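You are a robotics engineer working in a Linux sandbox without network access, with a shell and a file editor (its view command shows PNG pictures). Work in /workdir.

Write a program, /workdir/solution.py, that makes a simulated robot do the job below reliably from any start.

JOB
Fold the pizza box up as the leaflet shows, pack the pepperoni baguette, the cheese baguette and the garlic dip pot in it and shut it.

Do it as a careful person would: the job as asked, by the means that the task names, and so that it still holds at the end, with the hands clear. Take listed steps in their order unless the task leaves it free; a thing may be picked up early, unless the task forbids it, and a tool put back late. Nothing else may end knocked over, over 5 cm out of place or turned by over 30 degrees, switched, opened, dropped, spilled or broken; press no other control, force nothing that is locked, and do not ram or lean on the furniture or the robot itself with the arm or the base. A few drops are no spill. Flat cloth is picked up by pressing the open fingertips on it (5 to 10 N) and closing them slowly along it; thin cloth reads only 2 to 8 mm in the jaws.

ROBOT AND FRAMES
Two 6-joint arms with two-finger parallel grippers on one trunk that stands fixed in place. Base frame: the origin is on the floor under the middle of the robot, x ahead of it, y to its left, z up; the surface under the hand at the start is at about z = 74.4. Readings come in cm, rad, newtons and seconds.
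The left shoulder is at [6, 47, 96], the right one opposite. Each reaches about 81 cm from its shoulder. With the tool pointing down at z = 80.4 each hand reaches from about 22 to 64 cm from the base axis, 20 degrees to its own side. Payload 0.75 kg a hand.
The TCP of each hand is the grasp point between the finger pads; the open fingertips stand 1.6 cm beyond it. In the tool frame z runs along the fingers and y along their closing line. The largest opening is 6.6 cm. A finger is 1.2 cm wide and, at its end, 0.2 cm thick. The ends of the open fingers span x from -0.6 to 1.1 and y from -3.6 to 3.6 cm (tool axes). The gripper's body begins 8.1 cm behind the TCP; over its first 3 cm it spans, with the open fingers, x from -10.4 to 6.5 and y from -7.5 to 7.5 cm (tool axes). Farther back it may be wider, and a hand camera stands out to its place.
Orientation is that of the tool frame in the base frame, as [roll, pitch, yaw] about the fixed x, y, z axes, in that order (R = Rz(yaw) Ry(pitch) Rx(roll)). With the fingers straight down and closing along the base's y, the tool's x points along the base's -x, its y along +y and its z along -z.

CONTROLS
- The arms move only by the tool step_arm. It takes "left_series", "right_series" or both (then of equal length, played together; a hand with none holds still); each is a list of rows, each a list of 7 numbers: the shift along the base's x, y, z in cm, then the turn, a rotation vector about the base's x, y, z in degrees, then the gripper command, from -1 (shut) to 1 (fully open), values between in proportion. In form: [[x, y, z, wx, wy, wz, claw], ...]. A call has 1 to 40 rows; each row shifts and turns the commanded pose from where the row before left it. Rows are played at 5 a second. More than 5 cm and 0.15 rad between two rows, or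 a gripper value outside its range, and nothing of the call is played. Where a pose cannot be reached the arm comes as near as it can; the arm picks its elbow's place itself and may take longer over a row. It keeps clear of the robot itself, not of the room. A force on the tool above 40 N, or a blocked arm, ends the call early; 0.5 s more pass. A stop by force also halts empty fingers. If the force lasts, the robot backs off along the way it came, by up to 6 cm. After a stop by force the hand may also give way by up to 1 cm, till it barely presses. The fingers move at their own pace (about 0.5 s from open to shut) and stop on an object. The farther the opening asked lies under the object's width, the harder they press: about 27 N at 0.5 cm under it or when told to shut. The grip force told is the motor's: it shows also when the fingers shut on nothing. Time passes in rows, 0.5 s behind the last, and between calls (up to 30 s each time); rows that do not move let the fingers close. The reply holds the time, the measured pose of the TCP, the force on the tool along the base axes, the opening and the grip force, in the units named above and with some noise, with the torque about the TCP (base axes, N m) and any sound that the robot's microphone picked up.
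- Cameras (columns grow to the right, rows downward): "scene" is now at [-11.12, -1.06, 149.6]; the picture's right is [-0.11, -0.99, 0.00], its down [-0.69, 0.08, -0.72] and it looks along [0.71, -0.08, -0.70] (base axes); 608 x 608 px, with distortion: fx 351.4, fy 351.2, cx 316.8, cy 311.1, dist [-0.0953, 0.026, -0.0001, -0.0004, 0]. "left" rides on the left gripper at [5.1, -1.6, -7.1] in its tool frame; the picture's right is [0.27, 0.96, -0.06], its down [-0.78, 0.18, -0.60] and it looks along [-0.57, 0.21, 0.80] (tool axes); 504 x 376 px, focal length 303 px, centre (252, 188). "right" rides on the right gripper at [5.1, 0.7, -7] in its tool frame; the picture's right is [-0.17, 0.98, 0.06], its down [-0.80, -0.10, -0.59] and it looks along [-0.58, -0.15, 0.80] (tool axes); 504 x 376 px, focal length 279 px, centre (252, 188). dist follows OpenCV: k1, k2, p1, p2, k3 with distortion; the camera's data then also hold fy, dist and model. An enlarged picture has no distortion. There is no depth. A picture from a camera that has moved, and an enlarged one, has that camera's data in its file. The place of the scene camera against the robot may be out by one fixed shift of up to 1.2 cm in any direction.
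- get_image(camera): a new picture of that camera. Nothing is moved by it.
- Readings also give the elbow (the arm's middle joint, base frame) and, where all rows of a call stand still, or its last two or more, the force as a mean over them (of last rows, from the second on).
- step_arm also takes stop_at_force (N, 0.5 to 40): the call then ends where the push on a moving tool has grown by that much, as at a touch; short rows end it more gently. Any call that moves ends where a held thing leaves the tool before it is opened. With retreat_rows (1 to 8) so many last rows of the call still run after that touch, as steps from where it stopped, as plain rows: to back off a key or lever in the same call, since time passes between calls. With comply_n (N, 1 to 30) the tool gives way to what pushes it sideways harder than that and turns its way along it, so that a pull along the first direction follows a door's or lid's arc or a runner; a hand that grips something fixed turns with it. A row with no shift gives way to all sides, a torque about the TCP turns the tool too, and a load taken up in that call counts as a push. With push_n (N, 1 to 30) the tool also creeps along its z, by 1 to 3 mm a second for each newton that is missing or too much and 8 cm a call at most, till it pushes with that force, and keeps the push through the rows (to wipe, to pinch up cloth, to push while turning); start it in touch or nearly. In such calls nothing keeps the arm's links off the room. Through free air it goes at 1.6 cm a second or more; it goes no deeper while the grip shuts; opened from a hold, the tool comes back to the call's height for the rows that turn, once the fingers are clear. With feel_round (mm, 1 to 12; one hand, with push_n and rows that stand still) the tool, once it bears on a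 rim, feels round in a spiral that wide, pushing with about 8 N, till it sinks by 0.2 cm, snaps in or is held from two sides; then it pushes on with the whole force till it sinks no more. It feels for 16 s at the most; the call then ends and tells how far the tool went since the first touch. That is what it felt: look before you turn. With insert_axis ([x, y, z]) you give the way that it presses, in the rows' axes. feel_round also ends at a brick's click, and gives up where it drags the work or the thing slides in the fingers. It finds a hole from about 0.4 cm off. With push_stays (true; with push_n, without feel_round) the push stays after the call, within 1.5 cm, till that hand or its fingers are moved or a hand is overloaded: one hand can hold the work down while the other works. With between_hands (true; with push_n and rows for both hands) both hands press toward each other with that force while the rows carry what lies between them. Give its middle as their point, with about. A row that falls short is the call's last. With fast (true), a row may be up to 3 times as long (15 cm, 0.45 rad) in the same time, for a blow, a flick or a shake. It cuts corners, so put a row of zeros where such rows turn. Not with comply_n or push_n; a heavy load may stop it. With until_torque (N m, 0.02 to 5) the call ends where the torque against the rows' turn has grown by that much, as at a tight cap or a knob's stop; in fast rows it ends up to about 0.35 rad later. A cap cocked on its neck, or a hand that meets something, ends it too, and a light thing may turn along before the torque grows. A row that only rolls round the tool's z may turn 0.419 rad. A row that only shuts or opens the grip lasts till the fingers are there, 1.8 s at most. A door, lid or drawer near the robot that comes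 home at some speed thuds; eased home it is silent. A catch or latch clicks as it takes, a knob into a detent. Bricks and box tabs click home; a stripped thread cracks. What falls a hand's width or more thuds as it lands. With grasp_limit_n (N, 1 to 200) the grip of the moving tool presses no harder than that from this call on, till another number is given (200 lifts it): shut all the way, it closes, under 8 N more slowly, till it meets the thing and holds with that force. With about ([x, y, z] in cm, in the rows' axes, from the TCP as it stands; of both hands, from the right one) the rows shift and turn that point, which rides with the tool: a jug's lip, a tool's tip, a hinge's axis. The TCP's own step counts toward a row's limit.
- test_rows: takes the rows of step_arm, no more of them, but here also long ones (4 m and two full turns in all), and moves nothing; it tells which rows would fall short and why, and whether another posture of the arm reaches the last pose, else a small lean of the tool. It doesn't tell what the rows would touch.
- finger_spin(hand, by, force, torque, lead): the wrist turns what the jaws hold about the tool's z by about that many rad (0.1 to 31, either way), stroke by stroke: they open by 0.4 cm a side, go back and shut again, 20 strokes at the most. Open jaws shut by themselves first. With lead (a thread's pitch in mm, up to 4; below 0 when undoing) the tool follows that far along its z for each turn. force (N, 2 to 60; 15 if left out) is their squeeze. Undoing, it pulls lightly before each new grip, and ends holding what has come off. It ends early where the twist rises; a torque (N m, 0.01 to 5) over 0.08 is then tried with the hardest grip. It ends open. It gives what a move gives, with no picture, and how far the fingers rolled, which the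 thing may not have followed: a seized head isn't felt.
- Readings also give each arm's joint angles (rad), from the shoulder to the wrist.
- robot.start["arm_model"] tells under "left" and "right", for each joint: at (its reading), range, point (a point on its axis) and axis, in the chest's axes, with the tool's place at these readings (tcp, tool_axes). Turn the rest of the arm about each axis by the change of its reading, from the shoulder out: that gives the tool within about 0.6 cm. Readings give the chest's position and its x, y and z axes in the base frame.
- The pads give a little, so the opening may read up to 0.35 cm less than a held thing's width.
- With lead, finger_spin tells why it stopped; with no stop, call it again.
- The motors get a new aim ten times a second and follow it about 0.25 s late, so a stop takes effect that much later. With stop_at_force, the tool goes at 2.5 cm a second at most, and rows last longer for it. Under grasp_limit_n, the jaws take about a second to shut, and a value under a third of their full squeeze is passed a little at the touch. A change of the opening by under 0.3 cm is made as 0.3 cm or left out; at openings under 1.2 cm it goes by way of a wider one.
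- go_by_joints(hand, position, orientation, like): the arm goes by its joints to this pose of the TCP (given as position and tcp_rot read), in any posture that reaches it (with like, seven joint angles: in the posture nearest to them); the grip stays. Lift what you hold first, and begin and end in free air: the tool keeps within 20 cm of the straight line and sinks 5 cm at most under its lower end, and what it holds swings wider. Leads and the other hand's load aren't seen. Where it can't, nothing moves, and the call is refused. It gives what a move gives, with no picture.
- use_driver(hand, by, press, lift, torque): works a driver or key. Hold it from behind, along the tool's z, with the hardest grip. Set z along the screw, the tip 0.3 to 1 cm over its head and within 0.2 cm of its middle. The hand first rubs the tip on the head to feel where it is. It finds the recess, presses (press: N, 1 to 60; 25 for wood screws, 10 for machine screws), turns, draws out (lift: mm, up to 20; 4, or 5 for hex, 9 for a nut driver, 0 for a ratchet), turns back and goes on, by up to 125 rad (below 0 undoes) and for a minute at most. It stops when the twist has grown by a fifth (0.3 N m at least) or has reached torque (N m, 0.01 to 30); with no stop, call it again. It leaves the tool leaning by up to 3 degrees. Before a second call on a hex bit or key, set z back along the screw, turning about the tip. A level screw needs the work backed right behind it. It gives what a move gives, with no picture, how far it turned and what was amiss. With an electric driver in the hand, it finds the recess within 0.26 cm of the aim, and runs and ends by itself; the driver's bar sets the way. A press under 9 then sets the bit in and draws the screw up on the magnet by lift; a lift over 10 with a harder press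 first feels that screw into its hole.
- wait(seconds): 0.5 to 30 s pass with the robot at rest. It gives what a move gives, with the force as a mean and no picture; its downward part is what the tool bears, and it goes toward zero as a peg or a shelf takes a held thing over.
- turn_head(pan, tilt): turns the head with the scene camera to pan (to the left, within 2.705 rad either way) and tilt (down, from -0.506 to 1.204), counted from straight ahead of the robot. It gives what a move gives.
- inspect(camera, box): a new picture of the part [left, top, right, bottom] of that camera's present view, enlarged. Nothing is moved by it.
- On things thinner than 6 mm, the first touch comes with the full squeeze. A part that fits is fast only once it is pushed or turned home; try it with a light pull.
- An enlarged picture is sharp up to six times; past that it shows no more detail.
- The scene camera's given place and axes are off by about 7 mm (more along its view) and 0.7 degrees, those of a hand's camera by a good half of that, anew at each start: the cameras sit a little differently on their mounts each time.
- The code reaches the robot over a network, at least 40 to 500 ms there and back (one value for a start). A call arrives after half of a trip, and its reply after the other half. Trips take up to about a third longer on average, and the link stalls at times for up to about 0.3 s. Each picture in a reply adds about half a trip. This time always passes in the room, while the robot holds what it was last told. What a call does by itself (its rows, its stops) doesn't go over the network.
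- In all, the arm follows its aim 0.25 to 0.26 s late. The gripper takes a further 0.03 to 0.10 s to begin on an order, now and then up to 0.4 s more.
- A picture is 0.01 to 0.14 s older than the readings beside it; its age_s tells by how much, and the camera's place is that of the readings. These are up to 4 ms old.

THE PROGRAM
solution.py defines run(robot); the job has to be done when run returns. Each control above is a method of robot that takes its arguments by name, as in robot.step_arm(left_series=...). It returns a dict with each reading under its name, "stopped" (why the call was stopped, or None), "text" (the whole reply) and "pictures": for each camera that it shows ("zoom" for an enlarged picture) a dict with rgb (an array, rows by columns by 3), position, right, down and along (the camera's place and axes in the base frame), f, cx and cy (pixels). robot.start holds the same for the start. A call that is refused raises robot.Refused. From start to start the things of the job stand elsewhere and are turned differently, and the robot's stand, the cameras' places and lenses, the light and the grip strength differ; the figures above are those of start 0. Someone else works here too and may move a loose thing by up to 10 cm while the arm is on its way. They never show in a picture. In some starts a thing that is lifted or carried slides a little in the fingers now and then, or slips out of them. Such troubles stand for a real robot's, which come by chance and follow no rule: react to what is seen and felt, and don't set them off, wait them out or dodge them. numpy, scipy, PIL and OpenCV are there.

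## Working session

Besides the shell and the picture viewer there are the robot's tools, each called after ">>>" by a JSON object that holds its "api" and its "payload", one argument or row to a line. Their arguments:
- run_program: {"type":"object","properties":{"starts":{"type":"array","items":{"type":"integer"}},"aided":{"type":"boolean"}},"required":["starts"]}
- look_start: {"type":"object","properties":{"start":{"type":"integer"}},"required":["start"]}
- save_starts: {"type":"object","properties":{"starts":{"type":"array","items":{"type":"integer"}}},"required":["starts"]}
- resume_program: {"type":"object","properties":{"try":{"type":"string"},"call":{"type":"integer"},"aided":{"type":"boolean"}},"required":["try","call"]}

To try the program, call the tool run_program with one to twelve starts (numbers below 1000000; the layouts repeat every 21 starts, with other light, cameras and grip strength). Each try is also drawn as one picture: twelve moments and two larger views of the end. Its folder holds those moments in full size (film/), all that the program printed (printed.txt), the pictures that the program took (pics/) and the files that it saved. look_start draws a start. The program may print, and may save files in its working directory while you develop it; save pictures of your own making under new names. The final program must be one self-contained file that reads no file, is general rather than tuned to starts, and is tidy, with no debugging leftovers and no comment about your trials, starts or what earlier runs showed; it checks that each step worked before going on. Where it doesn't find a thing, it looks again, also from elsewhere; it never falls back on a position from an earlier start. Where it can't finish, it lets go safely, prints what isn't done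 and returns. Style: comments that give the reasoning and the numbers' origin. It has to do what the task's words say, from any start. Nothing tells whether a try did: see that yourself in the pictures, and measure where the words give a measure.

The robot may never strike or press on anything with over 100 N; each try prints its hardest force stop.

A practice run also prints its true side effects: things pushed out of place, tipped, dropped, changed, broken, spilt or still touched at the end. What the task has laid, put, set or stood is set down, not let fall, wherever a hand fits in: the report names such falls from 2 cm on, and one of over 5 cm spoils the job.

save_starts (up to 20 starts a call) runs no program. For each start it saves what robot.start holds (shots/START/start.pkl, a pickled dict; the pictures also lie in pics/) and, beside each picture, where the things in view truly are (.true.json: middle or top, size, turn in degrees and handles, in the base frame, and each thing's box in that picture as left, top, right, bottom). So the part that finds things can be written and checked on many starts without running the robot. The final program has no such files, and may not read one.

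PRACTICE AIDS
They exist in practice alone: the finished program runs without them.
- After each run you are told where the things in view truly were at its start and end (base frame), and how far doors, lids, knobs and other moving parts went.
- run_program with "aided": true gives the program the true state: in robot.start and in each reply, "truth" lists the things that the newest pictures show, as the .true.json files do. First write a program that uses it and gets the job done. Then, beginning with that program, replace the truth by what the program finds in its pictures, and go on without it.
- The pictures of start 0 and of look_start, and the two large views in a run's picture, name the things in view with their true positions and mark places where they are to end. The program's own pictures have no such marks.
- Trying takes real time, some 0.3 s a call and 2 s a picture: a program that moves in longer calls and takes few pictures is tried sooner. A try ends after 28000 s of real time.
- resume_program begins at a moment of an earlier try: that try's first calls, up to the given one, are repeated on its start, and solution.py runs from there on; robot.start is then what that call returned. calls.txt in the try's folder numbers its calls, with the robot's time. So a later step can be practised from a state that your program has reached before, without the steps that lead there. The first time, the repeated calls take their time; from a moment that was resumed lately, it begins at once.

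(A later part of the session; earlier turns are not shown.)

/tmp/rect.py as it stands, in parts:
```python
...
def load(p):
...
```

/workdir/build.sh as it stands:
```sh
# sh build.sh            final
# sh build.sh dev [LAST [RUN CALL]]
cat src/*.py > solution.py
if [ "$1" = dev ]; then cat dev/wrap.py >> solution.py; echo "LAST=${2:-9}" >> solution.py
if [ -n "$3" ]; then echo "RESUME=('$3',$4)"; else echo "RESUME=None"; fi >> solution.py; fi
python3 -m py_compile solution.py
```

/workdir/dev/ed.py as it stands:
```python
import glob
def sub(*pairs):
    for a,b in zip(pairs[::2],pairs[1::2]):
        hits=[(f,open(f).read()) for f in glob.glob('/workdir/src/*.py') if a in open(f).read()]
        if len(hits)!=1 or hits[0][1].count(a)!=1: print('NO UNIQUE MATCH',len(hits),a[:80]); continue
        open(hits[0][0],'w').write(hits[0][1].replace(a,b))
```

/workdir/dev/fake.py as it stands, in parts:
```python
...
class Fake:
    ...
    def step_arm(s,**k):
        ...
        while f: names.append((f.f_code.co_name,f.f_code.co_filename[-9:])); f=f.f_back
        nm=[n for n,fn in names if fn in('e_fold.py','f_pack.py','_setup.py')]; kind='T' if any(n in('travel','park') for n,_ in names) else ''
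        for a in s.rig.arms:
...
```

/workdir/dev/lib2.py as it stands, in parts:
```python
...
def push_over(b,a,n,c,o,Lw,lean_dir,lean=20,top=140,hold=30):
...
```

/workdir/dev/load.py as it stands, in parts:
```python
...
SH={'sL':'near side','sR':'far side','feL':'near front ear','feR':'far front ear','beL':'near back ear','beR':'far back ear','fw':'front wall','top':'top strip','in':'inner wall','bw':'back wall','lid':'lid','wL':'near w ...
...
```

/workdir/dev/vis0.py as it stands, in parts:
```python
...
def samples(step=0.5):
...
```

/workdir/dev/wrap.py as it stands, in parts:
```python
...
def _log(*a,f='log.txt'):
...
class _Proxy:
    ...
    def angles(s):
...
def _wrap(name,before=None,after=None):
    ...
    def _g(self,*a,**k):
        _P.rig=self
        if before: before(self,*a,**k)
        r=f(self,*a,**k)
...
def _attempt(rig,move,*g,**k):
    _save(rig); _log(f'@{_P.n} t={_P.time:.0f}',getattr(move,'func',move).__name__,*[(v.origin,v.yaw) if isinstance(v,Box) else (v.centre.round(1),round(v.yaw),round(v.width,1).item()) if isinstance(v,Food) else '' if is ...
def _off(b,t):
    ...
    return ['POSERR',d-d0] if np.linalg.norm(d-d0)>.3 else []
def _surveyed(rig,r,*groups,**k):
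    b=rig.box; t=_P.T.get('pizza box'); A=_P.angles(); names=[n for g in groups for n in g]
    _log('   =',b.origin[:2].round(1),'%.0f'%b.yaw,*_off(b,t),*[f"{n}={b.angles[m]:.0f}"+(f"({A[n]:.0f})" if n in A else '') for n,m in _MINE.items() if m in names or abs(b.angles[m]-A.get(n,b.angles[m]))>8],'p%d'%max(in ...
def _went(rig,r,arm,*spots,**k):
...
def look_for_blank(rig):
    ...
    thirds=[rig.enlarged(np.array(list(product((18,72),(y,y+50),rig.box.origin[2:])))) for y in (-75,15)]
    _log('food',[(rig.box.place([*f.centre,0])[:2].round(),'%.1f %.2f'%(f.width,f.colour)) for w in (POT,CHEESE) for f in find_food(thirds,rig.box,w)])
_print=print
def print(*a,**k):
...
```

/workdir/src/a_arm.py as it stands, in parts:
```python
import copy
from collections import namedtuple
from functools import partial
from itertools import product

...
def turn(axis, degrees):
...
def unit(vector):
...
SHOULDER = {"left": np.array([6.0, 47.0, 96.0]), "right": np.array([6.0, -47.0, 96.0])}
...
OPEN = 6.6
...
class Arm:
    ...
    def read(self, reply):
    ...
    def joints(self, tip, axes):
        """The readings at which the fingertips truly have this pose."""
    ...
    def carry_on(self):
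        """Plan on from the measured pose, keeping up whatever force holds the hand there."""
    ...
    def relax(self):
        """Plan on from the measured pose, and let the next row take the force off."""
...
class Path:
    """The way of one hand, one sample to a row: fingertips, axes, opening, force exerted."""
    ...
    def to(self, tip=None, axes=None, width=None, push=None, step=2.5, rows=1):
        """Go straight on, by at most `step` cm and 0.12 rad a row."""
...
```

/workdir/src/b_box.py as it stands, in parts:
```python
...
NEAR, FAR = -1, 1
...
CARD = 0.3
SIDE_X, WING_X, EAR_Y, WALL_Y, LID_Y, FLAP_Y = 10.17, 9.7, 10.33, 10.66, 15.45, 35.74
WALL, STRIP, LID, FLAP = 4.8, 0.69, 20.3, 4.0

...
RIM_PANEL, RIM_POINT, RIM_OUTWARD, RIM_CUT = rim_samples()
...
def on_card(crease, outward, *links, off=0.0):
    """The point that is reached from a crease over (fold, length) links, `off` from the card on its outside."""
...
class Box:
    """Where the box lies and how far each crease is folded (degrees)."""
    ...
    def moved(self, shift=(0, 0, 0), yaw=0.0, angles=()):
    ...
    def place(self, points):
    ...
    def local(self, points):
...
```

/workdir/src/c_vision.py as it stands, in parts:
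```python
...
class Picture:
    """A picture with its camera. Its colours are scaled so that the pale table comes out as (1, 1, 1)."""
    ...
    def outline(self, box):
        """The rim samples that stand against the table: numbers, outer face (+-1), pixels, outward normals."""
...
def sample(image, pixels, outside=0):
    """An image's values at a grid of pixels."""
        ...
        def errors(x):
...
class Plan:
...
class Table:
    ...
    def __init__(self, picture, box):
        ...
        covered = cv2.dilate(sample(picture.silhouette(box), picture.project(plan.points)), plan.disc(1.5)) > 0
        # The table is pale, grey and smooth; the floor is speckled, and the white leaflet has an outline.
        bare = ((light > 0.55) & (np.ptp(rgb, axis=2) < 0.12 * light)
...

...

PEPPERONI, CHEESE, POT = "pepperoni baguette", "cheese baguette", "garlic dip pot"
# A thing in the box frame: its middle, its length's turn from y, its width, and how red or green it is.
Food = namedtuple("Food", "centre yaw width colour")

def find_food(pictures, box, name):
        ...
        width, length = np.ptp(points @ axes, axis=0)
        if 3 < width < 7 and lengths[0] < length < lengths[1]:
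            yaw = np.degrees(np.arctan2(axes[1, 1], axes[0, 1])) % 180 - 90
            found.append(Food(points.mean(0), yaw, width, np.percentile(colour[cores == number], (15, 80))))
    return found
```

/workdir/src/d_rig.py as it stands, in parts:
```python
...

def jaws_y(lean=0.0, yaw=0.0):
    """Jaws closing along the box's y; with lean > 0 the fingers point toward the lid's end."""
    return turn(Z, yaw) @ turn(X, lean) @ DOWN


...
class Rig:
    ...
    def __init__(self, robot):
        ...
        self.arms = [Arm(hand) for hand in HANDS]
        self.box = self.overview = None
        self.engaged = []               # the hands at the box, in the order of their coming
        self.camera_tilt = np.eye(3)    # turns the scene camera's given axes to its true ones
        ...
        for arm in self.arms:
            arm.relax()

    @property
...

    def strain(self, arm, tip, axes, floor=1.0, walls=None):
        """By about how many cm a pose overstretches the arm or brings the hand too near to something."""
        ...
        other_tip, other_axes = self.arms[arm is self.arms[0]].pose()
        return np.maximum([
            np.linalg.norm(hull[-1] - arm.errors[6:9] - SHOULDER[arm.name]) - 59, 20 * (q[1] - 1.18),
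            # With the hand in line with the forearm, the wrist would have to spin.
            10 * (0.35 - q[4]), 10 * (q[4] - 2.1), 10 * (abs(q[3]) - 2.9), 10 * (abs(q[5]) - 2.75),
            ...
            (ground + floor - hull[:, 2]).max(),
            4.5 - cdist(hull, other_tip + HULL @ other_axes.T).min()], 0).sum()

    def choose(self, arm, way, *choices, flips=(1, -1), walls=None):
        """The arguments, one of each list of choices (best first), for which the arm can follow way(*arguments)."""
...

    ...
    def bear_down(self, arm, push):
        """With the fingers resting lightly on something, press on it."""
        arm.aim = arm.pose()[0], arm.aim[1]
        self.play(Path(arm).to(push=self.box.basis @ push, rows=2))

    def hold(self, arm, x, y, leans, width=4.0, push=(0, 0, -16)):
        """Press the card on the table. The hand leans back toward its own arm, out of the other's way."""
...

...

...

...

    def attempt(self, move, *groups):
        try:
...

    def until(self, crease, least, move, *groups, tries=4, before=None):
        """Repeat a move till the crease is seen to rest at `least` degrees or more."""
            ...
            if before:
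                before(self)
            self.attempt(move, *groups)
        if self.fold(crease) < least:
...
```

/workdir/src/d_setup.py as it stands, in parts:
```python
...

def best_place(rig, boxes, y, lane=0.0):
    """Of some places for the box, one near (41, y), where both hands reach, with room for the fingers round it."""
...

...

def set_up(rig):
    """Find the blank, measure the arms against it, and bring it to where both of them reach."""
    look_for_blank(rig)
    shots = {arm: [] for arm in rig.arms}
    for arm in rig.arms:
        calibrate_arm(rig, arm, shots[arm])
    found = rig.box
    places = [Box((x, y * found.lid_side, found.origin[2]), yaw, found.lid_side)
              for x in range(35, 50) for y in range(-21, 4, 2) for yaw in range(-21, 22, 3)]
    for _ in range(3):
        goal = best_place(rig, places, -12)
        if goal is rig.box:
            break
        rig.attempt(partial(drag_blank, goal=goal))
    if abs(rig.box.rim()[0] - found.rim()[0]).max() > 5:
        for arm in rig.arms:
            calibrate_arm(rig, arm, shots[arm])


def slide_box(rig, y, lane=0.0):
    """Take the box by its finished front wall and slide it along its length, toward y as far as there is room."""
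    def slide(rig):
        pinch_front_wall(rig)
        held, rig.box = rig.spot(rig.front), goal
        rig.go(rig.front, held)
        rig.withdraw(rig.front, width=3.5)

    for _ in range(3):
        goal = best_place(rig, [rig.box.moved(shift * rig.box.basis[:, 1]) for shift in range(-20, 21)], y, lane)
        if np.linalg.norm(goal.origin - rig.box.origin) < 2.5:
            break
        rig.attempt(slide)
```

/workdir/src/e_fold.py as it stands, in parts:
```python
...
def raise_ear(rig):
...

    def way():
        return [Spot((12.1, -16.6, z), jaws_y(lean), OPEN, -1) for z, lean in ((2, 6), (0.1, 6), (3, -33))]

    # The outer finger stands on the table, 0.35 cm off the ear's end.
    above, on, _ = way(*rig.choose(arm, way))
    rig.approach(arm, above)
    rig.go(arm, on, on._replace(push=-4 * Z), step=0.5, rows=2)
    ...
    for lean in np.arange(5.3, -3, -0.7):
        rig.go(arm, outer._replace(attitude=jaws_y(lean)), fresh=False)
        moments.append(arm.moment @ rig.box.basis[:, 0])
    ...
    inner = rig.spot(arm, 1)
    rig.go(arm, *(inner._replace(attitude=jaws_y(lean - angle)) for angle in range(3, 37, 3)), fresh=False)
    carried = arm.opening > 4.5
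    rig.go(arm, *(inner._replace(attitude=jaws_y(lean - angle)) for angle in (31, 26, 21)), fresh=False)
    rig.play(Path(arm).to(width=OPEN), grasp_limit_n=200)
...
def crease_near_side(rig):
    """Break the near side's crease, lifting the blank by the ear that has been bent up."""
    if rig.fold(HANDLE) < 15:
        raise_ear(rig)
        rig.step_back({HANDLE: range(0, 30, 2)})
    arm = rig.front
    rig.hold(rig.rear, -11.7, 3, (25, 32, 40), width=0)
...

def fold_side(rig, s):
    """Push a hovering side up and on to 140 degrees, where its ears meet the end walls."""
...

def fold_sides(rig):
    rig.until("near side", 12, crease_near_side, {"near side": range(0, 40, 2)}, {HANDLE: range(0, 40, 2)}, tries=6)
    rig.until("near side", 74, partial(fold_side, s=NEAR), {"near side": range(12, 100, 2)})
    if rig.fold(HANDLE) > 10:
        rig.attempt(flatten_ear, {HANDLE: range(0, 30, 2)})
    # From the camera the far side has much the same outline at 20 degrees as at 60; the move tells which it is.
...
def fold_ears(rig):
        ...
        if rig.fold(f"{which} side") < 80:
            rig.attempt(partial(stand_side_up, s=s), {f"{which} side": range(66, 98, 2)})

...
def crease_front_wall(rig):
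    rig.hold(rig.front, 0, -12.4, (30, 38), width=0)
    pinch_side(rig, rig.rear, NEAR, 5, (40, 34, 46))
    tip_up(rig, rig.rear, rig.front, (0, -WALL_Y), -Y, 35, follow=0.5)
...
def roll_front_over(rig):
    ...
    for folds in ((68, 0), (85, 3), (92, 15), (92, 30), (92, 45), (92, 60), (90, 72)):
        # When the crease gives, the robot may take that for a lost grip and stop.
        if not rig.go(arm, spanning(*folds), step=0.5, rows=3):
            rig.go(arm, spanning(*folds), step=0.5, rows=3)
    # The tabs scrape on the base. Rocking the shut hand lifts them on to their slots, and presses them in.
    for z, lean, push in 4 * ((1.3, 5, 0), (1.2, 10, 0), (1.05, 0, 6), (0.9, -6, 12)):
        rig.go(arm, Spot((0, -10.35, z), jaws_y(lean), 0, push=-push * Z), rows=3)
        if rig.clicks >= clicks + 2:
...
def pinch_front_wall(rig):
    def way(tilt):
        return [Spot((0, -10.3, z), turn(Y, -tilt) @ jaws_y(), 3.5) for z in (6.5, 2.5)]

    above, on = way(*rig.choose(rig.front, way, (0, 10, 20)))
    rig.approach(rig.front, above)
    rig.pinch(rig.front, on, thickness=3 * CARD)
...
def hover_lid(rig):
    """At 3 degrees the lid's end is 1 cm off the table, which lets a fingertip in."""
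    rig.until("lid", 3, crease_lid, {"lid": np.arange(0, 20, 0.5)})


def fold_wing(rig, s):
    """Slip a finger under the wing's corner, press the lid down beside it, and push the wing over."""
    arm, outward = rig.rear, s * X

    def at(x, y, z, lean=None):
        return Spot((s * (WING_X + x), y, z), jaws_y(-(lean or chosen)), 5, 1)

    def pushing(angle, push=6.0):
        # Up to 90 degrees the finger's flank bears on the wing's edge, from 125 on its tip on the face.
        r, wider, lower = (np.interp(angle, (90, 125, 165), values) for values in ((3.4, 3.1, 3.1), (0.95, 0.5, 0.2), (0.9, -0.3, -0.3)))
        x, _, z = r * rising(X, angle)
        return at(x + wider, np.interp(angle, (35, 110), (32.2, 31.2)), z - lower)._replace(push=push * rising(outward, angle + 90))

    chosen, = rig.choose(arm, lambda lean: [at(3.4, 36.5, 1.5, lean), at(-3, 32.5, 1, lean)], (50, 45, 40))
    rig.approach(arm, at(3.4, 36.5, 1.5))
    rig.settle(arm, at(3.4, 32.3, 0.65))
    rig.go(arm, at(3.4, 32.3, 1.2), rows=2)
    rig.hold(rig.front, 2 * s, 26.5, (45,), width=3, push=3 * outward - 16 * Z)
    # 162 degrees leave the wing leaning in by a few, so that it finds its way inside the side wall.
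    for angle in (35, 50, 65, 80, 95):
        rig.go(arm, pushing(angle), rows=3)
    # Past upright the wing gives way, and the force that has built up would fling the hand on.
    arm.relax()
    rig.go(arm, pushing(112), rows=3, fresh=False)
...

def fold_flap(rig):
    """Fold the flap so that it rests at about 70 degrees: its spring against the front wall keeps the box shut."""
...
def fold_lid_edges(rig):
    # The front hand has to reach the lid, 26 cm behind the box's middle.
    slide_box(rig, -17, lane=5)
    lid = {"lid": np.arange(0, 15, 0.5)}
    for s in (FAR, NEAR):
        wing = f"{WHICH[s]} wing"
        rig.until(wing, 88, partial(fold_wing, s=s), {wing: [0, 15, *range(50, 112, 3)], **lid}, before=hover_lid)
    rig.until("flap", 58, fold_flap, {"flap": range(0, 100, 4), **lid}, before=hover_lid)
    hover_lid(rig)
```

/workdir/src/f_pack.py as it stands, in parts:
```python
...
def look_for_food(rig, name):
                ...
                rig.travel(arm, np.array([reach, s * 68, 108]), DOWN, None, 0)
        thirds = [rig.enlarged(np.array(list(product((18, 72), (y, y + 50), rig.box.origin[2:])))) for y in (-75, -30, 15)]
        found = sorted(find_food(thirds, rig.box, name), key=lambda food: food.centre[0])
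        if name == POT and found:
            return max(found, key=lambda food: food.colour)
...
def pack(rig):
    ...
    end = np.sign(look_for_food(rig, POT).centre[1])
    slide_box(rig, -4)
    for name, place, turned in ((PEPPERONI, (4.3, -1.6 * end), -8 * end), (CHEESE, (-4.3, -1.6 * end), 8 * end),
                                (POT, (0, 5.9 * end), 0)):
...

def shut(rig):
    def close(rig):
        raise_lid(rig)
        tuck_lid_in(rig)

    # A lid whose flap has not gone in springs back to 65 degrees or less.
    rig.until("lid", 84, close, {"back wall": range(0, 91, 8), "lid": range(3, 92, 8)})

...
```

```bash
cd /workdir && cp -r src /tmp/src_ctx6 && python3 - <<'E'
exec(open('dev/ed.py').read())
import re
def cut(f,a,b,new):
    s=open('src/'+f).read(); i=s.index(a); j=s.index(b,i) if b else len(s); open('src/'+f,'w').write(s[:i]+new+s[j:])
open('dev/ed.py','a').write('''def cut(f,a,b,new):
    f='/workdir/src/'+f; s=open(f).read(); i=s.index(a); j=s.index(b,i) if b else len(s); open(f,'w').write(s[:i]+new+s[j:])
''')
# ---- vision
cut('c_vision.py','        # The table is pale, grey and smooth','\n\nPEPPERONI, CHEESE','''        # The table is pale, grey and smooth; the floor is greenish and speckled, and the white leaflet has an outline.
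        bare = ((light > 0.5) & (np.ptp(rgb, axis=2) < 0.12 * light) & (rgb[..., 1] < 1.025 * light)
                & (cv2.morphologyEx(light, cv2.MORPH_GRADIENT, np.ones((3, 3))) < 0.09 * light))
        parts = cv2.connectedComponents(cv2.morphologyEx((bare | covered).astype(np.uint8), cv2.MORPH_OPEN, plan.disc(2)))[1]
        free = parts == np.median(parts[covered])
        wide = cv2.morphologyEx((free & ~covered).astype(np.uint8), cv2.MORPH_OPEN, plan.disc(2))
        top = np.zeros(light.shape, np.uint8)
        cv2.fillConvexPoly(top, cv2.convexHull(np.argwhere(wide.T)), 1)
        # Specks and slivers are shadows; the smallest thing is 4.5 cm across.
        things = cv2.morphologyEx(top * ~free, cv2.MORPH_OPEN, plan.disc(1.5))
        self.room = cv2.distanceTransform(1 - things, cv2.DIST_L2, 5) * plan.cell
        # The smooth part ends 0.7 cm short of the edge.
        self.inside = 0.7 + plan.cell * (cv2.distanceTransform(top, cv2.DIST_L2, 5) - cv2.distanceTransform(1 - top, cv2.DIST_L2, 5))

    def at(self, points):
        """How far the points are from the nearest thing, and how far inside the table's edge."""
        cells = self.plan.cells(points).reshape(1, -1, 2)
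        return sample(self.room, cells)[0], sample(self.inside, cells, outside=-20)[0]
''')
sub('''        if 3 < width < 7 and lengths[0] < length < lengths[1]:
''','''        # Toppings and print set food apart from a bottle of one colour.
        low, high = np.percentile(colour[cores == number], (15, 80))
        if 3 < width < 7 and lengths[0] < length < lengths[1] and high > 1.15 * low:
''','np.percentile(colour[cores == number], (15, 80))))','high))')
# ---- rig
sub('''        self.box = self.overview = None
''','''        self.box = self.overview = self.table = None
''',
'floor=1.0, walls','floor=1.7, walls',
'''        return np.maximum([
            np.linalg.norm(hull[-1] - arm.errors[6:9] - SHOULDER[arm.name]) - 59, 20 * (q[1] - 1.18),
''','''        stretch = np.linalg.norm(hull[-1] - arm.errors[6:9] - SHOULDER[arm.name])
        return np.maximum([
            # As the arm straightens, its joints' friction reads as ever more force and sets off stops.
            0.05 * (stretch - 54), stretch - 58.5, 20 * (q[1] - 1.18),
''',
'''        arm.aim = arm.pose()[0], arm.aim[1]
        self.play(Path(arm).to(push''','''        arm.relax()
        self.play(Path(arm).to(push''',
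'push=(0, 0, -16)):','push=(0, 0, -15)):')
cut('d_rig.py','    def attempt(self','    def until(','''    def make_room_for(self, *moves):
        """Drag the box to where the moves can be made, unless they go nearly as well where it lies."""
        for _ in range(3):
            self.table = Table(self.picture("scene"), self.box)
            goal = best_place(self, moves)
            if goal is self.box:
                return
            self.attempt(partial(drag_box, goal=goal))

    def attempt(self, move, *groups):
        try:
            move(self)
        except Retry as trouble:
            print(f"Letting go and looking again: {trouble}.")
        self.step_back(*groups)

    def perform(self, move, *groups):
        self.make_room_for(move)
        self.attempt(move, *groups)

''')
sub('''                before(self)
            self.attempt(move, *groups)''','''                before(self)
            self.perform(move, *groups)''')
# ---- setup
cut('d_setup.py','def best_place(',None,'''def set_up(rig):
    """Find the blank, measure the arms against it, and bring it to where both of them reach."""
    look_for_blank(rig)
    shots = {arm: [] for arm in rig.arms}
    for arm in rig.arms:
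        calibrate_arm(rig, arm, shots[arm])
    found = rig.box
    rig.make_room_for(raise_ear, crease_near_side)
    if abs(rig.box.rim()[0] - found.rim()[0]).max() > 8:
        for arm in rig.arms:
            calibrate_arm(rig, arm, shots[arm])


# ----------------------------------------------------------- placing the box
#
# The shoulders are 94 cm apart and the deck is in the way below them, so each move
# can be made only within a hand's breadth of some place, and not all at the same one.

class Rehearsal(Rig):
    """Goes through a move in thought, and keeps the worst that the hands would meet (cm)."""

    def __init__(self, rig, box, move):
        vars(self).update(vars(rig), arms=[copy.copy(arm) for arm in rig.arms], box=box, engaged=[], untouched=False)
        self.worst = dict.fromkeys(self.arms, 0.0)
        with suppress(Retry):
            move(self)

    def play(self, *paths, **options):
        for path in paths:
            arm, (tip, axes, width, push) = path.arm, path.samples[-1]
            arm.q, arm.aim, arm.width, arm.opening, arm.push = arm.joints(tip, axes), (tip, axes), width, max(width, CARD), push
            hand = np.vstack([tip + np.outer((-0.5, 0.5), width * axes[:, 1]), tip + HULL @ axes.T])
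            # The tray and the pot are less than 3 cm high.
            low = hand[:, 2] < self.box.origin[2] + 3.5
            room, inside = self.table.at(hand)
            pressing = push[2] < -5 and tip[2] < self.box.origin[2] + 1
            self.worst[arm] = max(self.worst[arm], self.strain(arm, tip, axes) + np.max(1.5 - room[low], initial=0)
                                  + pressing * max(1.2 - inside[:2].min(), 0))
        return True

    def go(self, arm, *spots, **options):
        return all(self.play(Path(arm).to(*self.pose(spot, arm.flip), step=99)) for spot in spots)

    def miss(self, arm, spot):
        return 0

    def travel(self, *where):
        pass

    def wait(self, seconds):
        pass


def best_place(rig, moves):
    """The place for the box at which the hands reach best, press on the table, and touch no other thing."""
    here = rig.box
    rim = here.local(here.rim()[0][RIM_CUT])

    def room(box):
        return rig.table.at(box.place(rim))[0].min()

    def drawbacks(box):
        # Most moves go well at (42, -11), square to the robot. A drag has to be worth its while.
        off = (box.origin[0] - 42) / 7, (box.origin[1] * box.lid_side + 11) / 18, box.yaw / 20
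        half_way = here.moved((box.origin - here.origin) / 2, (box.yaw - here.yaw) / 2)
        return (np.sum(np.square(off)) + 0.6 * (box is not here) + 0.5 * max(3 - room(box), 0) ** 2
                + 3 * max(1 - room(half_way), 0) + max(7 - rig.table.at(box.origin)[1][0], 0))

    places = [Box((x, y * here.lid_side, here.origin[2]), yaw, here.lid_side)
              for x in np.arange(37.5, 49, 1.5) for y in range(-23, 8, 2) for yaw in range(-16, 17, 4)]
    best = np.inf, here
    for cost, box in [(drawbacks(here), here)] + sorted(((drawbacks(box), box) for box in places), key=lambda pair: pair[0]):
        for move in moves:
            if cost < best[0]:
                cost += 3 * sum(Rehearsal(rig, box, move).worst.values())
        if cost < best[0]:
            best = cost, box
    return best[1]


def drag_box(rig, goal):
    """Take the box along under the fingertips, which grip the card better than the table does."""
    start = rig.box
    if rig.fold("front wall") > 80:
        pinch_front_wall(rig)
    else:
        rig.hold(rig.front, 0, -5, (20, 30, 40), width=3, push=-8 * Z)
    rig.hold(rig.rear, 0, 13, (25, 35, 45), width=3, push=-8 * Z)
    held = [(arm, rig.spot(arm)) for arm in rig.arms]
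    # In legs of 3 cm, each from the height that the hand has then, so that no force builds up.
    legs = int(max(np.linalg.norm(goal.place(spot.point) - start.place(spot.point)) for _, spot in held) / 3) + 1
    for share in np.linspace(0, 1, legs + 1)[1:]:
        rig.box, paths = start.moved(share * (goal.origin - start.origin), share * (goal.yaw - start.yaw)), []
        for arm, spot in held:
            arm.relax()
            tip, axes, width, push = rig.pose(spot, arm.flip)
            tip[2] = arm.aim[0][2]
            # The table's friction takes half of the pressing force.
            paths.append(Path(arm).to(push=push - push[2] / 2 * unit(tip - arm.aim[0])).to(tip, axes, width, rows=5))
        rig.play(*paths)
''')
sub('from collections import namedtuple\n','from collections import namedtuple\nfrom contextlib import suppress\n')
# ---- folding
sub('''    def way():
        return [Spot((12.1, -16.6, z), jaws_y(lean), OPEN, -1) for z, lean in ((2, 6), (0.1, 6), (3, -33))]
''','''    def way(tilt):
        return [Spot((12.1, y, z), jaws_y(lean, tilt=tilt), OPEN, -1) for y, z, lean in ((-16.6, 2, 6), (-16.6, 0.1, 6), (-15.5, 4, -36))]
''',
'''    above, on, _ = way(*rig.choose(arm, way))
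''','''    tilt, = rig.choose(arm, way, (0, -7, -14, -21))
    above, on, _ = way(tilt)
''',
'outer._replace(attitude=jaws_y(lean))','outer._replace(attitude=jaws_y(lean, tilt=tilt))',
'jaws_y(lean - angle)) for angle in range','jaws_y(lean - angle, tilt=tilt)) for angle in range',
'jaws_y(lean - angle)) for angle in (31','jaws_y(lean - angle, tilt=tilt)) for angle in (31',
'''def jaws_y(lean=0.0, yaw=0.0):
    """Jaws closing along the box's y; with lean > 0 the fingers point toward the lid's end."""
    return turn(Z, yaw) @ turn(X, lean) @ DOWN''','''def jaws_y(lean=0.0, tilt=0.0):
    """Jaws closing along the box's y; with tilt < 0 the fingers point away from the robot."""
    return turn(X, lean) @ turn(Y, tilt) @ DOWN''',
'turn(Y, -tilt) @ jaws_y()','jaws_y(tilt=tilt)','way, (0, 10, 20)))\n    rig.approach(rig.front','way, (0, -10, -20)))\n    rig.approach(rig.front',
'''    if rig.fold(HANDLE) < 15:
        raise_ear(rig)
        rig.step_back({HANDLE: range(0, 30, 2)})
''','',
'''    rig.until("near side", 12, crease_near_side, {"near side": range(0, 40, 2)}, {HANDLE: range(0, 40, 2)}, tries=6)
''','''    handle = {HANDLE: range(0, 40, 2)}
    # At 8 degrees the ear's end is 0.8 cm off the table, which lets a fingertip in.
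    rig.until("near side", 12, crease_near_side, {"near side": range(0, 40, 2)}, handle,
              before=lambda rig: rig.until(HANDLE, 8, raise_ear, handle, tries=8))
''',
'rig.attempt(flatten_ear, {HANDLE: range(0, 30, 2)})','rig.perform(flatten_ear, handle)',
'rig.attempt(partial(stand_side_up','rig.perform(partial(stand_side_up',
'pinch_side(rig, rig.rear, NEAR, 5, (40, 34, 46))','pinch_side(rig, rig.rear, NEAR, 1, (38, 32), z=3)')
cut('e_fold.py','def fold_side(rig, s)','def fold_sides(','''def push_over(rig, arm, crease, length, last, seconds):
    """Push a hovering side or wing up and over with the inside of one finger, and hold it there."""
    s, own, r = np.sign(crease[0]), 1 if arm is rig.front else -1, length - 0.9

    def at(angle, radius, width, push=0.0, drop=0.0, lean=None):
        point = on_card(crease, s * X, (angle, radius)) - drop * Z
        return Spot(point, jaws_x(own * (lean or chosen)), width, s, -push * s * X)

    chosen, = rig.choose(arm, lambda lean: [at(12, length + 1, OPEN, lean=lean), at(last, r, 3, lean=lean)], (20, 28, 36, 44))
    rig.approach(arm, at(13, length + 1, OPEN))
    rig.settle(arm, at(0, length - 0.2, OPEN, drop=-0.65))
    # The edge rides up the pad, 1 cm above the fingertip, till the fingertip meets the face.
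    rig.go(arm, *(at(angle, length, OPEN, push=5, drop=1.05) for angle in range(27, 57, 7)), at(90, r - 0.3, 4, push=6), step=0.5)
    for _ in range(7):
        arm.carry_on()
        x, _, z = rig.spot(arm, s).point - on_card(crease, s * X)
        angle = np.degrees(np.arctan2(z, s * x))
        aim = min(angle + 20, last)
        if angle > last - 5 or not rig.go(arm, at(aim, r, 3, push=7 * np.sin(np.radians(aim))), rows=3):
            break
    rig.wait(seconds)
    arm.relax()
    rig.go(arm, *(at(angle, r, 4) for angle in (115, 90, 70)), step=1, fresh=False)
    rig.withdraw(arm, up=6)


def fold_side(rig, s):
    """At 140 degrees the side's ears meet the end walls."""
    rig.hold(rig.rear, 0, 4, (40, 45), width=5)
    push_over(rig, rig.front, (s * SIDE_X, -5.5), WALL, 138, seconds=30)


''')
cut('e_fold.py','def fold_wing(rig, s)','def fold_flap(','''def fold_wing(rig, s):
    """Slip a finger under the wing's corner, press the lid down beside it, lift the corner, and push the wing over."""
    arm = rig.rear

    def way(lean):
        return [Spot((s * (WING_X + x), y, z), jaws_y(-lean), 5, 1, lift * Z)
                for x, y, z, lift in ((3.4, 36.5, 1.5, 0), (3.4, 32.3, 0.65, 0), (3.4, 32.3, 1.2, 0), (3.3, 32, 2.1, 7))]

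    behind, under, carrying, lifted = way(*rig.choose(arm, way, (50, 45, 40)))
    rig.approach(arm, behind)
    rig.settle(arm, under)
    rig.go(arm, carrying, rows=2)
    rig.hold(rig.front, 2 * s, 26, (45,), width=3, push=-17 * Z)
    for _ in range(2):
        rig.go(arm, lifted, rows=3)
    rig.wait(4)
    arm.relax()
    rig.go(arm, behind, fresh=False)
    # This leaves the wing leaning in by a few degrees, so that it finds its way inside the side wall.
    push_over(rig, arm, (s * WING_X, 30.5), WING, 155, seconds=5)


''')
sub('WALL, STRIP, LID, FLAP = 4.8, 0.69, 20.3, 4.0','WALL, STRIP, LID, WING = 4.8, 0.69, 20.3, 4.0',
'''    # The front hand has to reach the lid, 26 cm behind the box's middle.
    slide_box(rig, -17, lane=5)
    lid = {"lid": np.arange(0, 15, 0.5)}
''','',', **lid}, before=hover_lid)\n    rig.until("flap"','}, before=hover_lid)\n    rig.until("flap"',', **lid}, before=hover_lid)\n    hover','}, before=hover_lid)\n    hover',
'''"""At 3 degrees the lid's end is 1 cm off the table, which lets a fingertip in."""
    rig.until("lid", 3, crease_lid, {"lid": np.arange(0, 20, 0.5)})''','''"""At 3.5 degrees the lid's end is over 1 cm off the table, which lets a fingertip in."""
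    rig.until("lid", 3.5, crease_lid)''',
'''        # When the crease gives, the robot may take that for a lost grip and stop.
        if not rig.go(arm, spanning(*folds), step=0.5, rows=3):
            rig.go(arm, spanning(*folds), step=0.5, rows=3)
''','''        # The ears prop the inner wall for a while; when they give, the robot may take that for a lost grip and stop.
        for _ in range(3):
            if rig.go(arm, spanning(*folds), step=0.3, rows=4) and rig.miss(arm, spanning(*folds)) < 1:
                break
''','jaws_y(lean), 0, push=-push * Z), rows=3)','jaws_y(lean), 0, push=-push * Z), rows=4)','(0.9, -6, 12)','(1.0, -6, 9)',
'    slide_box(rig, -4)\n','    rig.make_room_for(close_lid)\n',
'''def shut(rig):
    def close(rig):
        raise_lid(rig)
        tuck_lid_in(rig)

''','''def close_lid(rig):
    raise_lid(rig)
    tuck_lid_in(rig)


def shut(rig):
''','84, close, {','84, close_lid, {',
'product((18, 72), (y, y + 50)','product((18, 82), (y, y + 50)',
'''        found = sorted(find_food(thirds, rig.box, name), key=lambda food: food.centre[0])
''','''        found = [food for food in sorted(find_food(thirds, rig.box, name), key=lambda food: food.centre[0])
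                 if rig.table.at(rig.box.place((*food.centre, 0)))[1] > -2]
''')
E
sed -i 's/(18,72)/(18,82)/' dev/wrap.py
cat > dev/plan.py <<'E'
# offline: sequence of placements per layout (tables from the start pictures, things from the truth)
exec(open('/workdir/dev/load.py').read())
def moves():
    M=[('ear',raise_ear,dict(feR=16)),('cN',crease_near_side,dict(sL=20)),('fN',partial(fold_side,s=-1),dict(sL=84)),('flat',flatten_ear,{}),('cF',crease_far_side,{}),('fF',partial(fold_side,s=1),dict(sR=84))]
    M+=[(n,partial(fold_ear,s=s,end=e,name=SH[n]),{n:92}) for e,s,n in ((-1,-1,'feL'),(-1,1,'feR'),(1,-1,'beL'),(1,1,'beR'))]
    M+=[('stand',partial(stand_side_up,s=1),{}),('cfw',crease_front_wall,dict(fw=14)),('ctop',crease_top_strip,dict(top=60)),('roll',roll_front_over,{'fw':90,'top':81,'in':98})]
    return M+[('clid',crease_lid,dict(lid=8)),('wF',partial(fold_wing,s=1),dict(wR=95)),('wN',partial(fold_wing,s=-1),dict(wL=95)),('flap',fold_flap,dict(flap=72)),('close',close_lid,{})]
def setup(n):
    s=pickle.load(open(f'/workdir/shots/{n}/start.pkl','rb')); p=Picture(s['pictures']['scene']); fit,b=find_blank(p); t=Table(p,b)
    T={q['name']:q for q in json.load(open(f'/workdir/shots/{n}/pics/000_scene.true.json'))['things']}; m=np.ones(t.room.shape,'u1'); d=b.origin-T['pizza box']['centre']
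    c=lambda q:t.plan.cells(np.array(q['centre'])+d)
    cv2.circle(m,c(T['garlic dip pot']).astype(int),6,0,-1)
    if 'baking tray' in T: q=T['baking tray']; cv2.fillConvexPoly(m,cv2.boxPoints((c(q),np.array(q['size'][:2])*2+2,q['yaw'])).astype('i4'),0)
    else: cv2.circle(m,((c(T[PEPPERONI])+c(T[CHEESE]))/2).astype(int),24,0,-1)
    t.room=cv2.distanceTransform(m,cv2.DIST_L2,5)*.5
    class R: start=s
    rig=Rig(R); rig.box,rig.table=b,t
    for a,sg in zip(rig.arms,(1,-1)): a.errors[6:9]=d; a.q=a.joints(np.array([28,sg*58,99.]),DOWN); a.relax()
    return rig
if __name__=='__main__':
  for n in map(int,sys.argv[1:]):
    rig=setup(n); o=['(%.0f,%.0f,%.0f)'%(*rig.box.origin[:2],rig.box.yaw)]; t0=time.time()
    for name,m,a in moves():
        b=best_place(rig,[m,crease_near_side] if name=='ear' else [m]); w=sum(Rehearsal(rig,b,m).worst.values())
        if name=='ear' and b is not rig.box: o.append('(%.0f,%.0f,%.0f)'%(*b.origin[:2],b.yaw)); rig.box=b; b=best_place(rig,[m]); w=sum(Rehearsal(rig,b,m).worst.values())
        if b is not rig.box or w>.6: o.append(name+('(%.0f,%.0f,%.0f)'%(*b.origin[:2],b.yaw))*(b is not rig.box)+('!%.1f'%w)*(w>.6))
        rig.box=b; rig.expect({SH[k]:v for k,v in a.items()})
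    print(n,'%.0fs'%(time.time()-t0),*o,flush=True)
E
sed -i 's/\*(w>.6))/*bool(w>.6))/' dev/plan.py; export OMP_NUM_THREADS=1; timeout 500 python3 dev/plan.py 0 9 & timeout 500 python3 dev/plan.py 12 2; wait
```

```text
0 50s (41,-10,-7) (40,-11,0) cfw(44,-7,-4) roll!0.8 clid(40,-19,0) wF(42,-11,4) wN(42,-17,0)!0.7 close(42,-11,8)!3.7
12 63s (48,-3,19) (46,-13,-8) ear(42,-13,0) cN(46,-7,0) cF(45,-3,-4) fF(42,-9,0) cfw(45,-7,-8) roll!0.9 clid(44,-17,4) wF(42,-9,4) wN(44,-17,0)!0.7 close(48,-11,8)!4.0
9 55s (44,-4,1) (44,-11,4) cfw(45,-9,-8) roll!0.9 clid(40,-15,4) wF(42,-11,4) wN(39,-13,-4)!0.8 close(44,-9,8)!3.8
2 41s (41,-14,3) (44,-15,0) cF(42,5,-8) fF(42,-3,-8) cfw(44,-3,-4) roll!0.8 clid(39,-23,-12) wF(39,-9,12) wN(42,-15,0)!0.7 close(40,-11,12)!3.6
```

```bash
cd /workdir && cat > dev/why.py <<'E'
# python3 dev/why.py LAYOUT move:x,y,yaw ...
import sys; __name__='x'; exec(open('/workdir/dev/plan.py').read())
src=open('/workdir/src/d_rig.py').read(); import textwrap
f=textwrap.dedent(src[src.index('    def strain('):src.index('    def choose(')]).replace('def strain','def terms').replace('], 0).sum()','], 0),q'); exec(f)
N='soft reach shoulder sing q4hi q3 q5 deck floor other'.split(); _p=Rehearsal.play; _c=Rig.choose
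def play(s,*paths,**k):
    _p(s,*paths)
    for p in paths:
        t,q=terms(s,p.arm,*p.arm.aim)
        for n,v in zip(N,t):
            if v>W.get((p.arm.name[0],n),(.15,))[0]: W[p.arm.name[0],n]=v,s.box.local(p.arm.aim[0]).round().astype(int)
    return True
def choose(s,arm,*a,**k): r=_c(s,arm,*a,**k); C.append('%s%s%+d'%(arm.name[0],r,arm.flip)); return r
Rehearsal.play=play; Rehearsal.choose=choose; rig=setup(int(sys.argv[1]))
for a in sys.argv[2:]:
    n,p=a.split(':'); x,y,yaw=eval(p); rig.box=Box((x,y,rig.box.origin[2]),yaw,rig.box.lid_side)
    for name,m,ang in moves():
        if name==n: W={}; C=[]; t0=time.time(); r=Rehearsal(rig,rig.box,m); print(a,'%.1f'%sum(r.worst.values()),'%dms'%((time.time()-t0)*1e3),*C,*['%s-%s %.1f%s'%(*k,*v) for k,v in W.items()])
        rig.expect({SH[k]:v for k,v in ang.items()})
E
python3 dev/why.py 0 {ear,cN,fN,cF,fF,feL,feR,beL,beR,stand,cfw,ctop,roll,close}:42,-11,0 {clid,wF,wN,flap}:42,-17,0 wF:42,-14,0
```

```text
ear:42,-11,0 0.0 19ms r[-21]-1
cN:42,-11,0 0.0 19ms l[25, 0]+1 r[]+1
fN:42,-11,0 0.0 11ms l[40, 0]+1 r[20]+1
cF:42,-11,0 0.2 16ms r[20, 0]-1 l[40]+1 l-soft 0.2[-2  7 17]
fF:42,-11,0 0.1 11ms l[40, 0]+1 r[20]+1
feL:42,-11,0 0.1 15ms l[35, 0]+1 r[20, 0, 0]+1 r[20, 0, 0]-1
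feR:42,-11,0 0.1 15ms l[35, 0]+1 r[20, 0, 0]+1 r[20, 0, 0]-1
beL:42,-11,0 0.0 14ms r[35, 0]+1 l[20, 0, 0]+1 l[20, 0, 0]+1
beR:42,-11,0 0.2 99ms r[35, 0]+1 l[40, 10, 0]+1 l[40, 20, 0]+1 l-soft 0.2[10  7  8]
stand:42,-11,0 0.0 5ms l[40, 0]+1 r[25]-1
cfw:42,-11,0 1.9 16ms r[30, 0]+1 l[38]+1 l-soft 0.3[-10  -3   9] l-reach 1.6[-10  -3   9]
ctop:42,-11,0 0.0 9ms l[45, 0]+1 r[]+1
roll:42,-11,0 0.8 19ms l[45, 0]+1 r[]+1 r-other 0.8[ 0 -9  4]
close:42,-11,0 0.5 19ms r[45]+1 l[]+1 r[]+1 l[45, 0]-1 r-other 0.4[ 0 -8 12]
clid:42,-17,0 0.1 16ms l[40, 0]+1 r[0]+1
wF:42,-17,0 0.4 16ms l[50]+1 r[45, 10]-1 l[36]-1 l-other 0.4[ 7 30  3]
wN:42,-17,0 0.7 16ms l[50]+1 r[45, 0]-1 l[36]-1 l-other 0.7[-6 30  3]
flap:42,-17,0 0.1 8ms l[]+1 r[45, 0]-1
wF:42,-14,0 0.5 18ms l[50]+1 r[45, 10]-1 l[36]-1 r-soft 0.2[ 2 26  1] l-other 0.4[ 7 30  3]
```

```bash
cd /workdir && python3 - <<'E'
exec(open('dev/ed.py').read())
sub('4.5 - cdist(hull','3.7 - cdist(hull',
'''    rim = here.local(here.rim()[0][RIM_CUT])

    def room(box):
        return rig.table.at(box.place(rim))[0].min()
''','''    outline = here.rim()[0][RIM_CUT][::3]
    rim, room_now = here.local(outline), rig.table.at(outline)[0].min()
''',
'''        half_way = here.moved((box.origin - here.origin) / 2, (box.yaw - here.yaw) / 2)
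        return (np.sum(np.square(off)) + 0.6 * (box is not here) + 0.5 * max(3 - room(box), 0) ** 2
                + 3 * max(1 - room(half_way), 0) + max(7 - rig.table.at(box.origin)[1][0], 0))
''','''        room = rig.table.at(np.linspace(outline, box.place(rim), 8))[0].reshape(8, -1).min(1)
        return (np.sum(np.square(off)) + 0.8 * (box is not here) + 0.5 * max(3 - room[-1], 0) ** 2
                + 5 * max(min(room_now, 1) - room.min(), 0) + max(7 - rig.table.at(box.origin)[1][0], 0))
''')
sub('rim, room_now = here.local(outline), rig.table.at(outline)[0].min()','rim = here.local(outline)','min(room_now, 1)','min(room[0], 1)')
E
python3 dev/why.py 0 close:42,-11,8 close:42,-7,0 close:42,-11,0;  for r in 1 2 9 14; do grep -h " press " runs/055_start$r/v.txt | awk '{gsub(/[][]/,""); printf "%s%.0f,%.0f:%.1f ",$2,$3,$4,$5}' | cut -c1-420; echo; done
```

```text
close:42,-11,8 0.0 20ms r[45]+1 l[]+1 r[]+1 l[45, 0]-1
close:42,-7,0 0.0 19ms r[45]+1 l[]+1 r[]+1 l[45, 0]-1
close:42,-11,0 0.1 18ms r[45]+1 l[]+1 r[]+1 l[45, 0]-1
r0,-9:0.3 l0,24:0.5 r-0,-9:0.3 l0,24:0.5 r-0,-9:0.3 l0,24:0.5 r12,-13:0.4 l-12,3:0.6 l0,4:0.7 r12,-15:0.5 r12,-6:0.5 l0,4:0.8 l0,3:0.7 l0,3:0.7 r-0,-4:0.3 r-0,-4:0.3 l0,4:0.8 r0,-12:0.3 l-0,3:0.8 l0,3:0.8 l0,17:0.7 r2,26:0.5 l0,17:0.7 r2,26:0.5 l0,17:0.8 r2,26:0.6 r2,26:0.6 

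r0,-9:0.5 l0,24:0.6 r0,-9:0.6 l0,24:0.6 r0,-9:0.6 l0,24:0.6 r12,-13:0.4 l-11,3:0.7 l-0,4:0.7 r12,-15:0.6 r12,-6:0.6 l0,4:0.8 l-0,4:0.8 l0,4:0.8 r0,-4:0.7 r0,-3:0.7 r0,-4:0.6 r0,-12:0.6 r0,-12:0.6 r0,-12:0.6 r0,-12:0.6 

r-0,-9:0.5 l0,24:0.7 r12,-13:0.4 r12,-14:0.4 l-12,3:0.9 r12,-13:0.5 l-12,3:1.0 l0,4:1.0 r12,-14:0.7 r12,-6:0.6 l0,4:1.0 l0,4:1.0 l-0,3:1.0 l0,3:1.0 r0,-3:0.6 r0,-4:0.7 l0,4:1.0 r0,-12:0.6 r0,-12:0.6 l0,3:1.1 l0,3:1.1 l0,18:0.8 

l0,-9:0.5 r0,24:0.6 l0,-9:0.6 r0,24:0.6 l-0,-9:0.6 r0,24:0.6 l12,-13:0.2 r-12,3:0.9 r0,4:0.8 r-0,4:0.8 r0,4:0.8 r0,4:0.8 l12,-14:0.4 l12,-6:0.4 r0,4:0.8 r0,3:1.0 r0,3:0.9 l0,-4:0.6 l-0,-3:0.6 r0,4:0.8 l0,-12:0.5 r0,3:1.0 r0,3:1.0 r0,17:0.8 r0,17:0.8 l2,26:1.8 r0,18:0.8 r0,17:0.8 r0,17:0.8 r0,17:0.8 
```

```bash
cd /workdir && python3 - <<'E'
exec(open('dev/ed.py').read())
sub('here.origin[2]), yaw, here.lid_side)','here.origin[2]), yaw, here.lid_side, here.angles)')
E
export OMP_NUM_THREADS=1; timeout 550 python3 dev/plan.py 0 1 2 3 4 5 6 7 8 9 10 > /tmp/p1 & timeout 550 python3 dev/plan.py 11 12 13 14 15 16 17 18 19 41 > /tmp/p2; wait; cat /tmp/p1 /tmp/p2
```

```text
0 23s (41,-10,-7) (40,-11,0) cfw(40,-7,-4) clid(40,-19,0) wF(45,-23,4) wN(45,-9,8)!0.8 flap(42,-15,4)
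1 26s (37,-12,25) (42,-11,0) cF(42,-3,4) clid(40,-17,0) wF(38,-9,16) wN(45,-13,8) close(42,-7,0)
2 19s (41,-14,3) (44,-15,0) cF(40,-13,8) cfw(39,-5,16)!0.7 ctop(40,-13,8) wF(44,-23,4) wN!1.4 close(40,-11,8)
3 27s (33,-20,4) (44,-15,4) cF(40,-13,4) cfw(42,-9,-16) roll(42,-13,8) clid(40,-19,0) wF(44,-23,4) wN!1.4 close(39,-11,0)
4 33s (39,-1,10) (40,-9,4) ctop(42,-7,0) clid(40,-19,4) wF(45,-19,4) wN(46,-11,12)!0.7 flap(42,-17,0) close(42,-9,4)
5 26s (41,-12,-11) (42,-11,0) cfw(42,-5,0) clid(40,-17,4) wF(45,-23,4) wN(46,-13,8) flap(42,-15,0)
6 25s (49,-13,4) (45,-11,-4) cF(39,-7,0) clid(40,-17,4) wF(45,-23,4) wN(48,-11,12) flap(40,-13,0)
7 28s (44,-5,34) (42,-7,4) clid(40,-17,4) wF(38,-11,16) wN(38,-13,-4)!0.9 close(42,-9,0)
8 33s (47,-7,5) (42,-9,0) clid(40,-19,0) wF(48,-17,4) wN(38,-15,-4)!1.1 close(42,-9,0)
9 32s (44,-4,1) (44,-11,4) cfw(40,-7,0) clid(40,-19,0) wF(38,-11,16) wN(46,-13,8)!0.7 flap(42,-15,4)
10 22s (46,-5,18) (42,-11,4) cfw(42,-5,0) clid(40,-17,0) wF(39,-9,16) wN(46,-15,8) close(42,-9,0)
11 19s (36,-10,-14) (45,-9,-4) cF(45,1,-4) fF(44,-9,-8) roll(44,-7,-8) clid(42,-19,-4) wF(46,-19,4) wN!1.4 close(42,-9,-4)
12 30s (48,-3,19) (46,-13,-8) fN(42,-11,4) cfw(42,-5,-4) clid(44,-19,0) wF(46,-23,4) wN(46,-9,8)!0.7 flap(42,-13,4)
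13 31s (43,-10,29) (42,-7,0) clid(40,-17,4) wF(38,-15,16) wN(46,-13,8) flap(42,-15,4)
14 29s (36,8,17) (42,9,0) clid(40,19,0) wF(46,17,-4) wN(45,9,-8)!0.8 flap(42,15,-4) close(42,9,0)
15 51s (49,-0,13) (45,-9,12) ear(39,-3,-8) cN(45,-1,4) fF(42,-1,-4) clid(38,-13,8) wF(42,-9,8)!1.1 wN(46,-11,8) close(42,-9,0)
16 31s (46,-11,2) (42,-11,0) cfw(40,-5,0) clid(40,-19,0) wF(46,-19,4) wN(45,-11,8)!0.6
17 23s (37,-6,32) (42,-11,0) cfw(40,-5,0) clid(40,-17,0) wF(38,-11,16) wN(46,-11,8) flap(40,-13,4)
18 22s (38,-13,-6) (44,-13,16) fF(40,-13,8) cfw(42,-3,16) ctop(40,-13,8) wF(42,-23,0)!0.9 wN(38,-15,-4)!1.1 close(40,-11,4)
19 33s (45,2,3) (40,-11,0) fN(42,-9,0) clid(40,-19,4) wF(48,-17,0) wN(48,-13,12) flap(40,-15,4)
41 24s (43,-13,-0) cF(39,-11,0) cfw(40,-9,4) clid(40,-17,0) wF(45,-23,4) wN(48,-15,12) flap(42,-15,0) close(42,-9,4)
```

```bash
cd /workdir && python3 dev/why.py 0 wF:42,-17,0 wF:40,-19,0 wN:42,-17,0 wF:45,-23,4 clid:42,-15,0 clid:42,-13,0 cfw:42,-9,0 cfw:42,-7,0
```

```text
wF:42,-17,0 1.3 17ms l[50]+1 r[45, 10]-1 l[20]-1 l-other 1.3[ 7 30  3]
wF:40,-19,0 1.4 15ms l[50]+1 r[45, 0]-1 l[20]-1 l-other 1.4[ 7 30  3]
wN:42,-17,0 1.4 14ms l[50]+1 r[45, 0]-1 l[20]-1 l-other 1.4[-7 30  3]
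wF:45,-23,4 0.1 17ms l[50]+1 r[45, 0]-1 l[36]-1
clid:42,-15,0 0.2 15ms l[40, 0]+1 r[0]+1 r-soft 0.2[ 0 -3 19]
clid:42,-13,0 0.8 15ms l[40, 0]+1 r[0]+1 r-soft 0.3[ 0 -3 19] r-reach 0.6[ 0 -3 19]
cfw:42,-9,0 0.2 15ms r[30, 0]+1 l[38]+1 l-soft 0.2[-10  -3   9]
cfw:42,-7,0 0.1 15ms r[30, 0]+1 l[38]+1
```

```bash
cd /workdir && python3 - <<'E'
exec(open('dev/ed.py').read())
sub('crease, length, last, seconds):','crease, length, last, leans, seconds):',
'''lambda lean: [at(12, length + 1, OPEN, lean=lean), at(last, r, 3, lean=lean)], (20, 28, 36, 44))''','''lambda lean: [at(7, length + 1, OPEN, lean=lean), at(last, r, 3, lean=lean)], leans)''',
'WALL, 138, seconds=30','WALL, 138, (20, 28, 36, 44), seconds=30','WING, 155, seconds=5','WING, 155, (36,), seconds=5')
E
export OMP_NUM_THREADS=1; timeout 550 python3 dev/plan.py 0 1 2 3 6 7 9  > /tmp/p1 & timeout 550 python3 dev/plan.py 11 12 14 15 18 41 > /tmp/p2; wait; cat /tmp/p1 /tmp/p2
python3 - <<'E'
s=open('/workdir/dev/wrap.py').read()
s=s.replace("        _P.rig=self\n","        if type(self) is Rehearsal: return f(self,*a,**k)\n        _P.rig=self\n")
s=s.replace("names=[n for g in groups for n in g]","names=[n for g in groups for n in g]+['lid']*(_P.step==4)")
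s=s.replace("if m in names or abs(b.angles[m]-A.get(n,b.angles[m]))>8]","if m in names or (abs(b.angles[m]-A.get(n,b.angles[m]))>8 and _new(n,A[n]))]")
s=s.replace("def _surveyed","def _new(n,v):\n    r=abs(_P.shown.get('w'+n,1e3)-v)>4; _P.shown['w'+n]=v; return r\ndef _surveyed")
s=s.replace("(v.origin,v.yaw) if isinstance(v,Box)","'%g,%g,%g'%(*v.origin[:2],v.yaw) if isinstance(v,Box)")
s=s.replace("_log('food',[(rig.box.place([*f.centre,0])[:2].round(),'%.1f %.2f'%(f.width,f.colour)) for","_log('food',*['%d,%d:%.1f/%.2f'%(*rig.box.place([*f.centre,0])[:2],f.width,f.colour) for")
open('/workdir/dev/wrap.py','w').write(s)
E
sh build.sh dev
```

```text
0 5s (41,-10,-7) (40,-11,0) cfw(40,-7,-4) clid(40,-19,0) close(42,-7,0)
1 4s (37,-12,25) (42,-11,0) cF(42,-3,4) clid(40,-17,0) close(42,-7,0)
2 10s (41,-14,3) (44,-15,0) cF(40,-13,8) cfw(39,-5,16)!0.7 ctop(40,-13,8) wF(40,-19,0) close(40,-11,8)
3 17s (33,-20,4) (44,-15,4) cF(40,-13,4) cfw(42,-9,-16) roll(42,-13,8) clid(40,-19,0) close(39,-11,0)
6 7s (49,-13,4) (45,-11,-4) cF(39,-7,0) clid(40,-17,4) wN(40,-15,0)
7 6s (44,-5,34) (42,-7,4) clid(40,-17,4) wN(42,-15,0)
9 6s (44,-4,1) (44,-11,4) cfw(40,-7,0) clid(40,-19,0) wN(42,-17,0)
11 6s (36,-10,-14) (45,-9,-4) cF(45,1,-4) fF(44,-9,-8) roll(44,-7,-8) clid(42,-19,-4) close(42,-9,-4)
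12 10s (48,-3,19) (46,-13,-8) fN(42,-11,4) cfw(42,-5,-4) clid(44,-19,0) close(42,-9,0)
14 5s (36,8,17) (42,9,0) clid(40,19,0) close(42,9,0)
15 33s (49,-0,13) (45,-9,12) ear(39,-3,-8) cN(45,-1,4) fF(42,-1,-4) clid(38,-13,8) wN(39,-11,-4) close(42,-9,0)
18 8s (38,-13,-6) (44,-13,16) fF(40,-13,8) cfw(42,-3,16) ctop(40,-13,8) wN(42,-19,0) close(40,-11,4)
41 10s (43,-13,-0) cF(39,-11,0) cfw(40,-9,4) clid(40,-17,0) close(42,-9,4)
```

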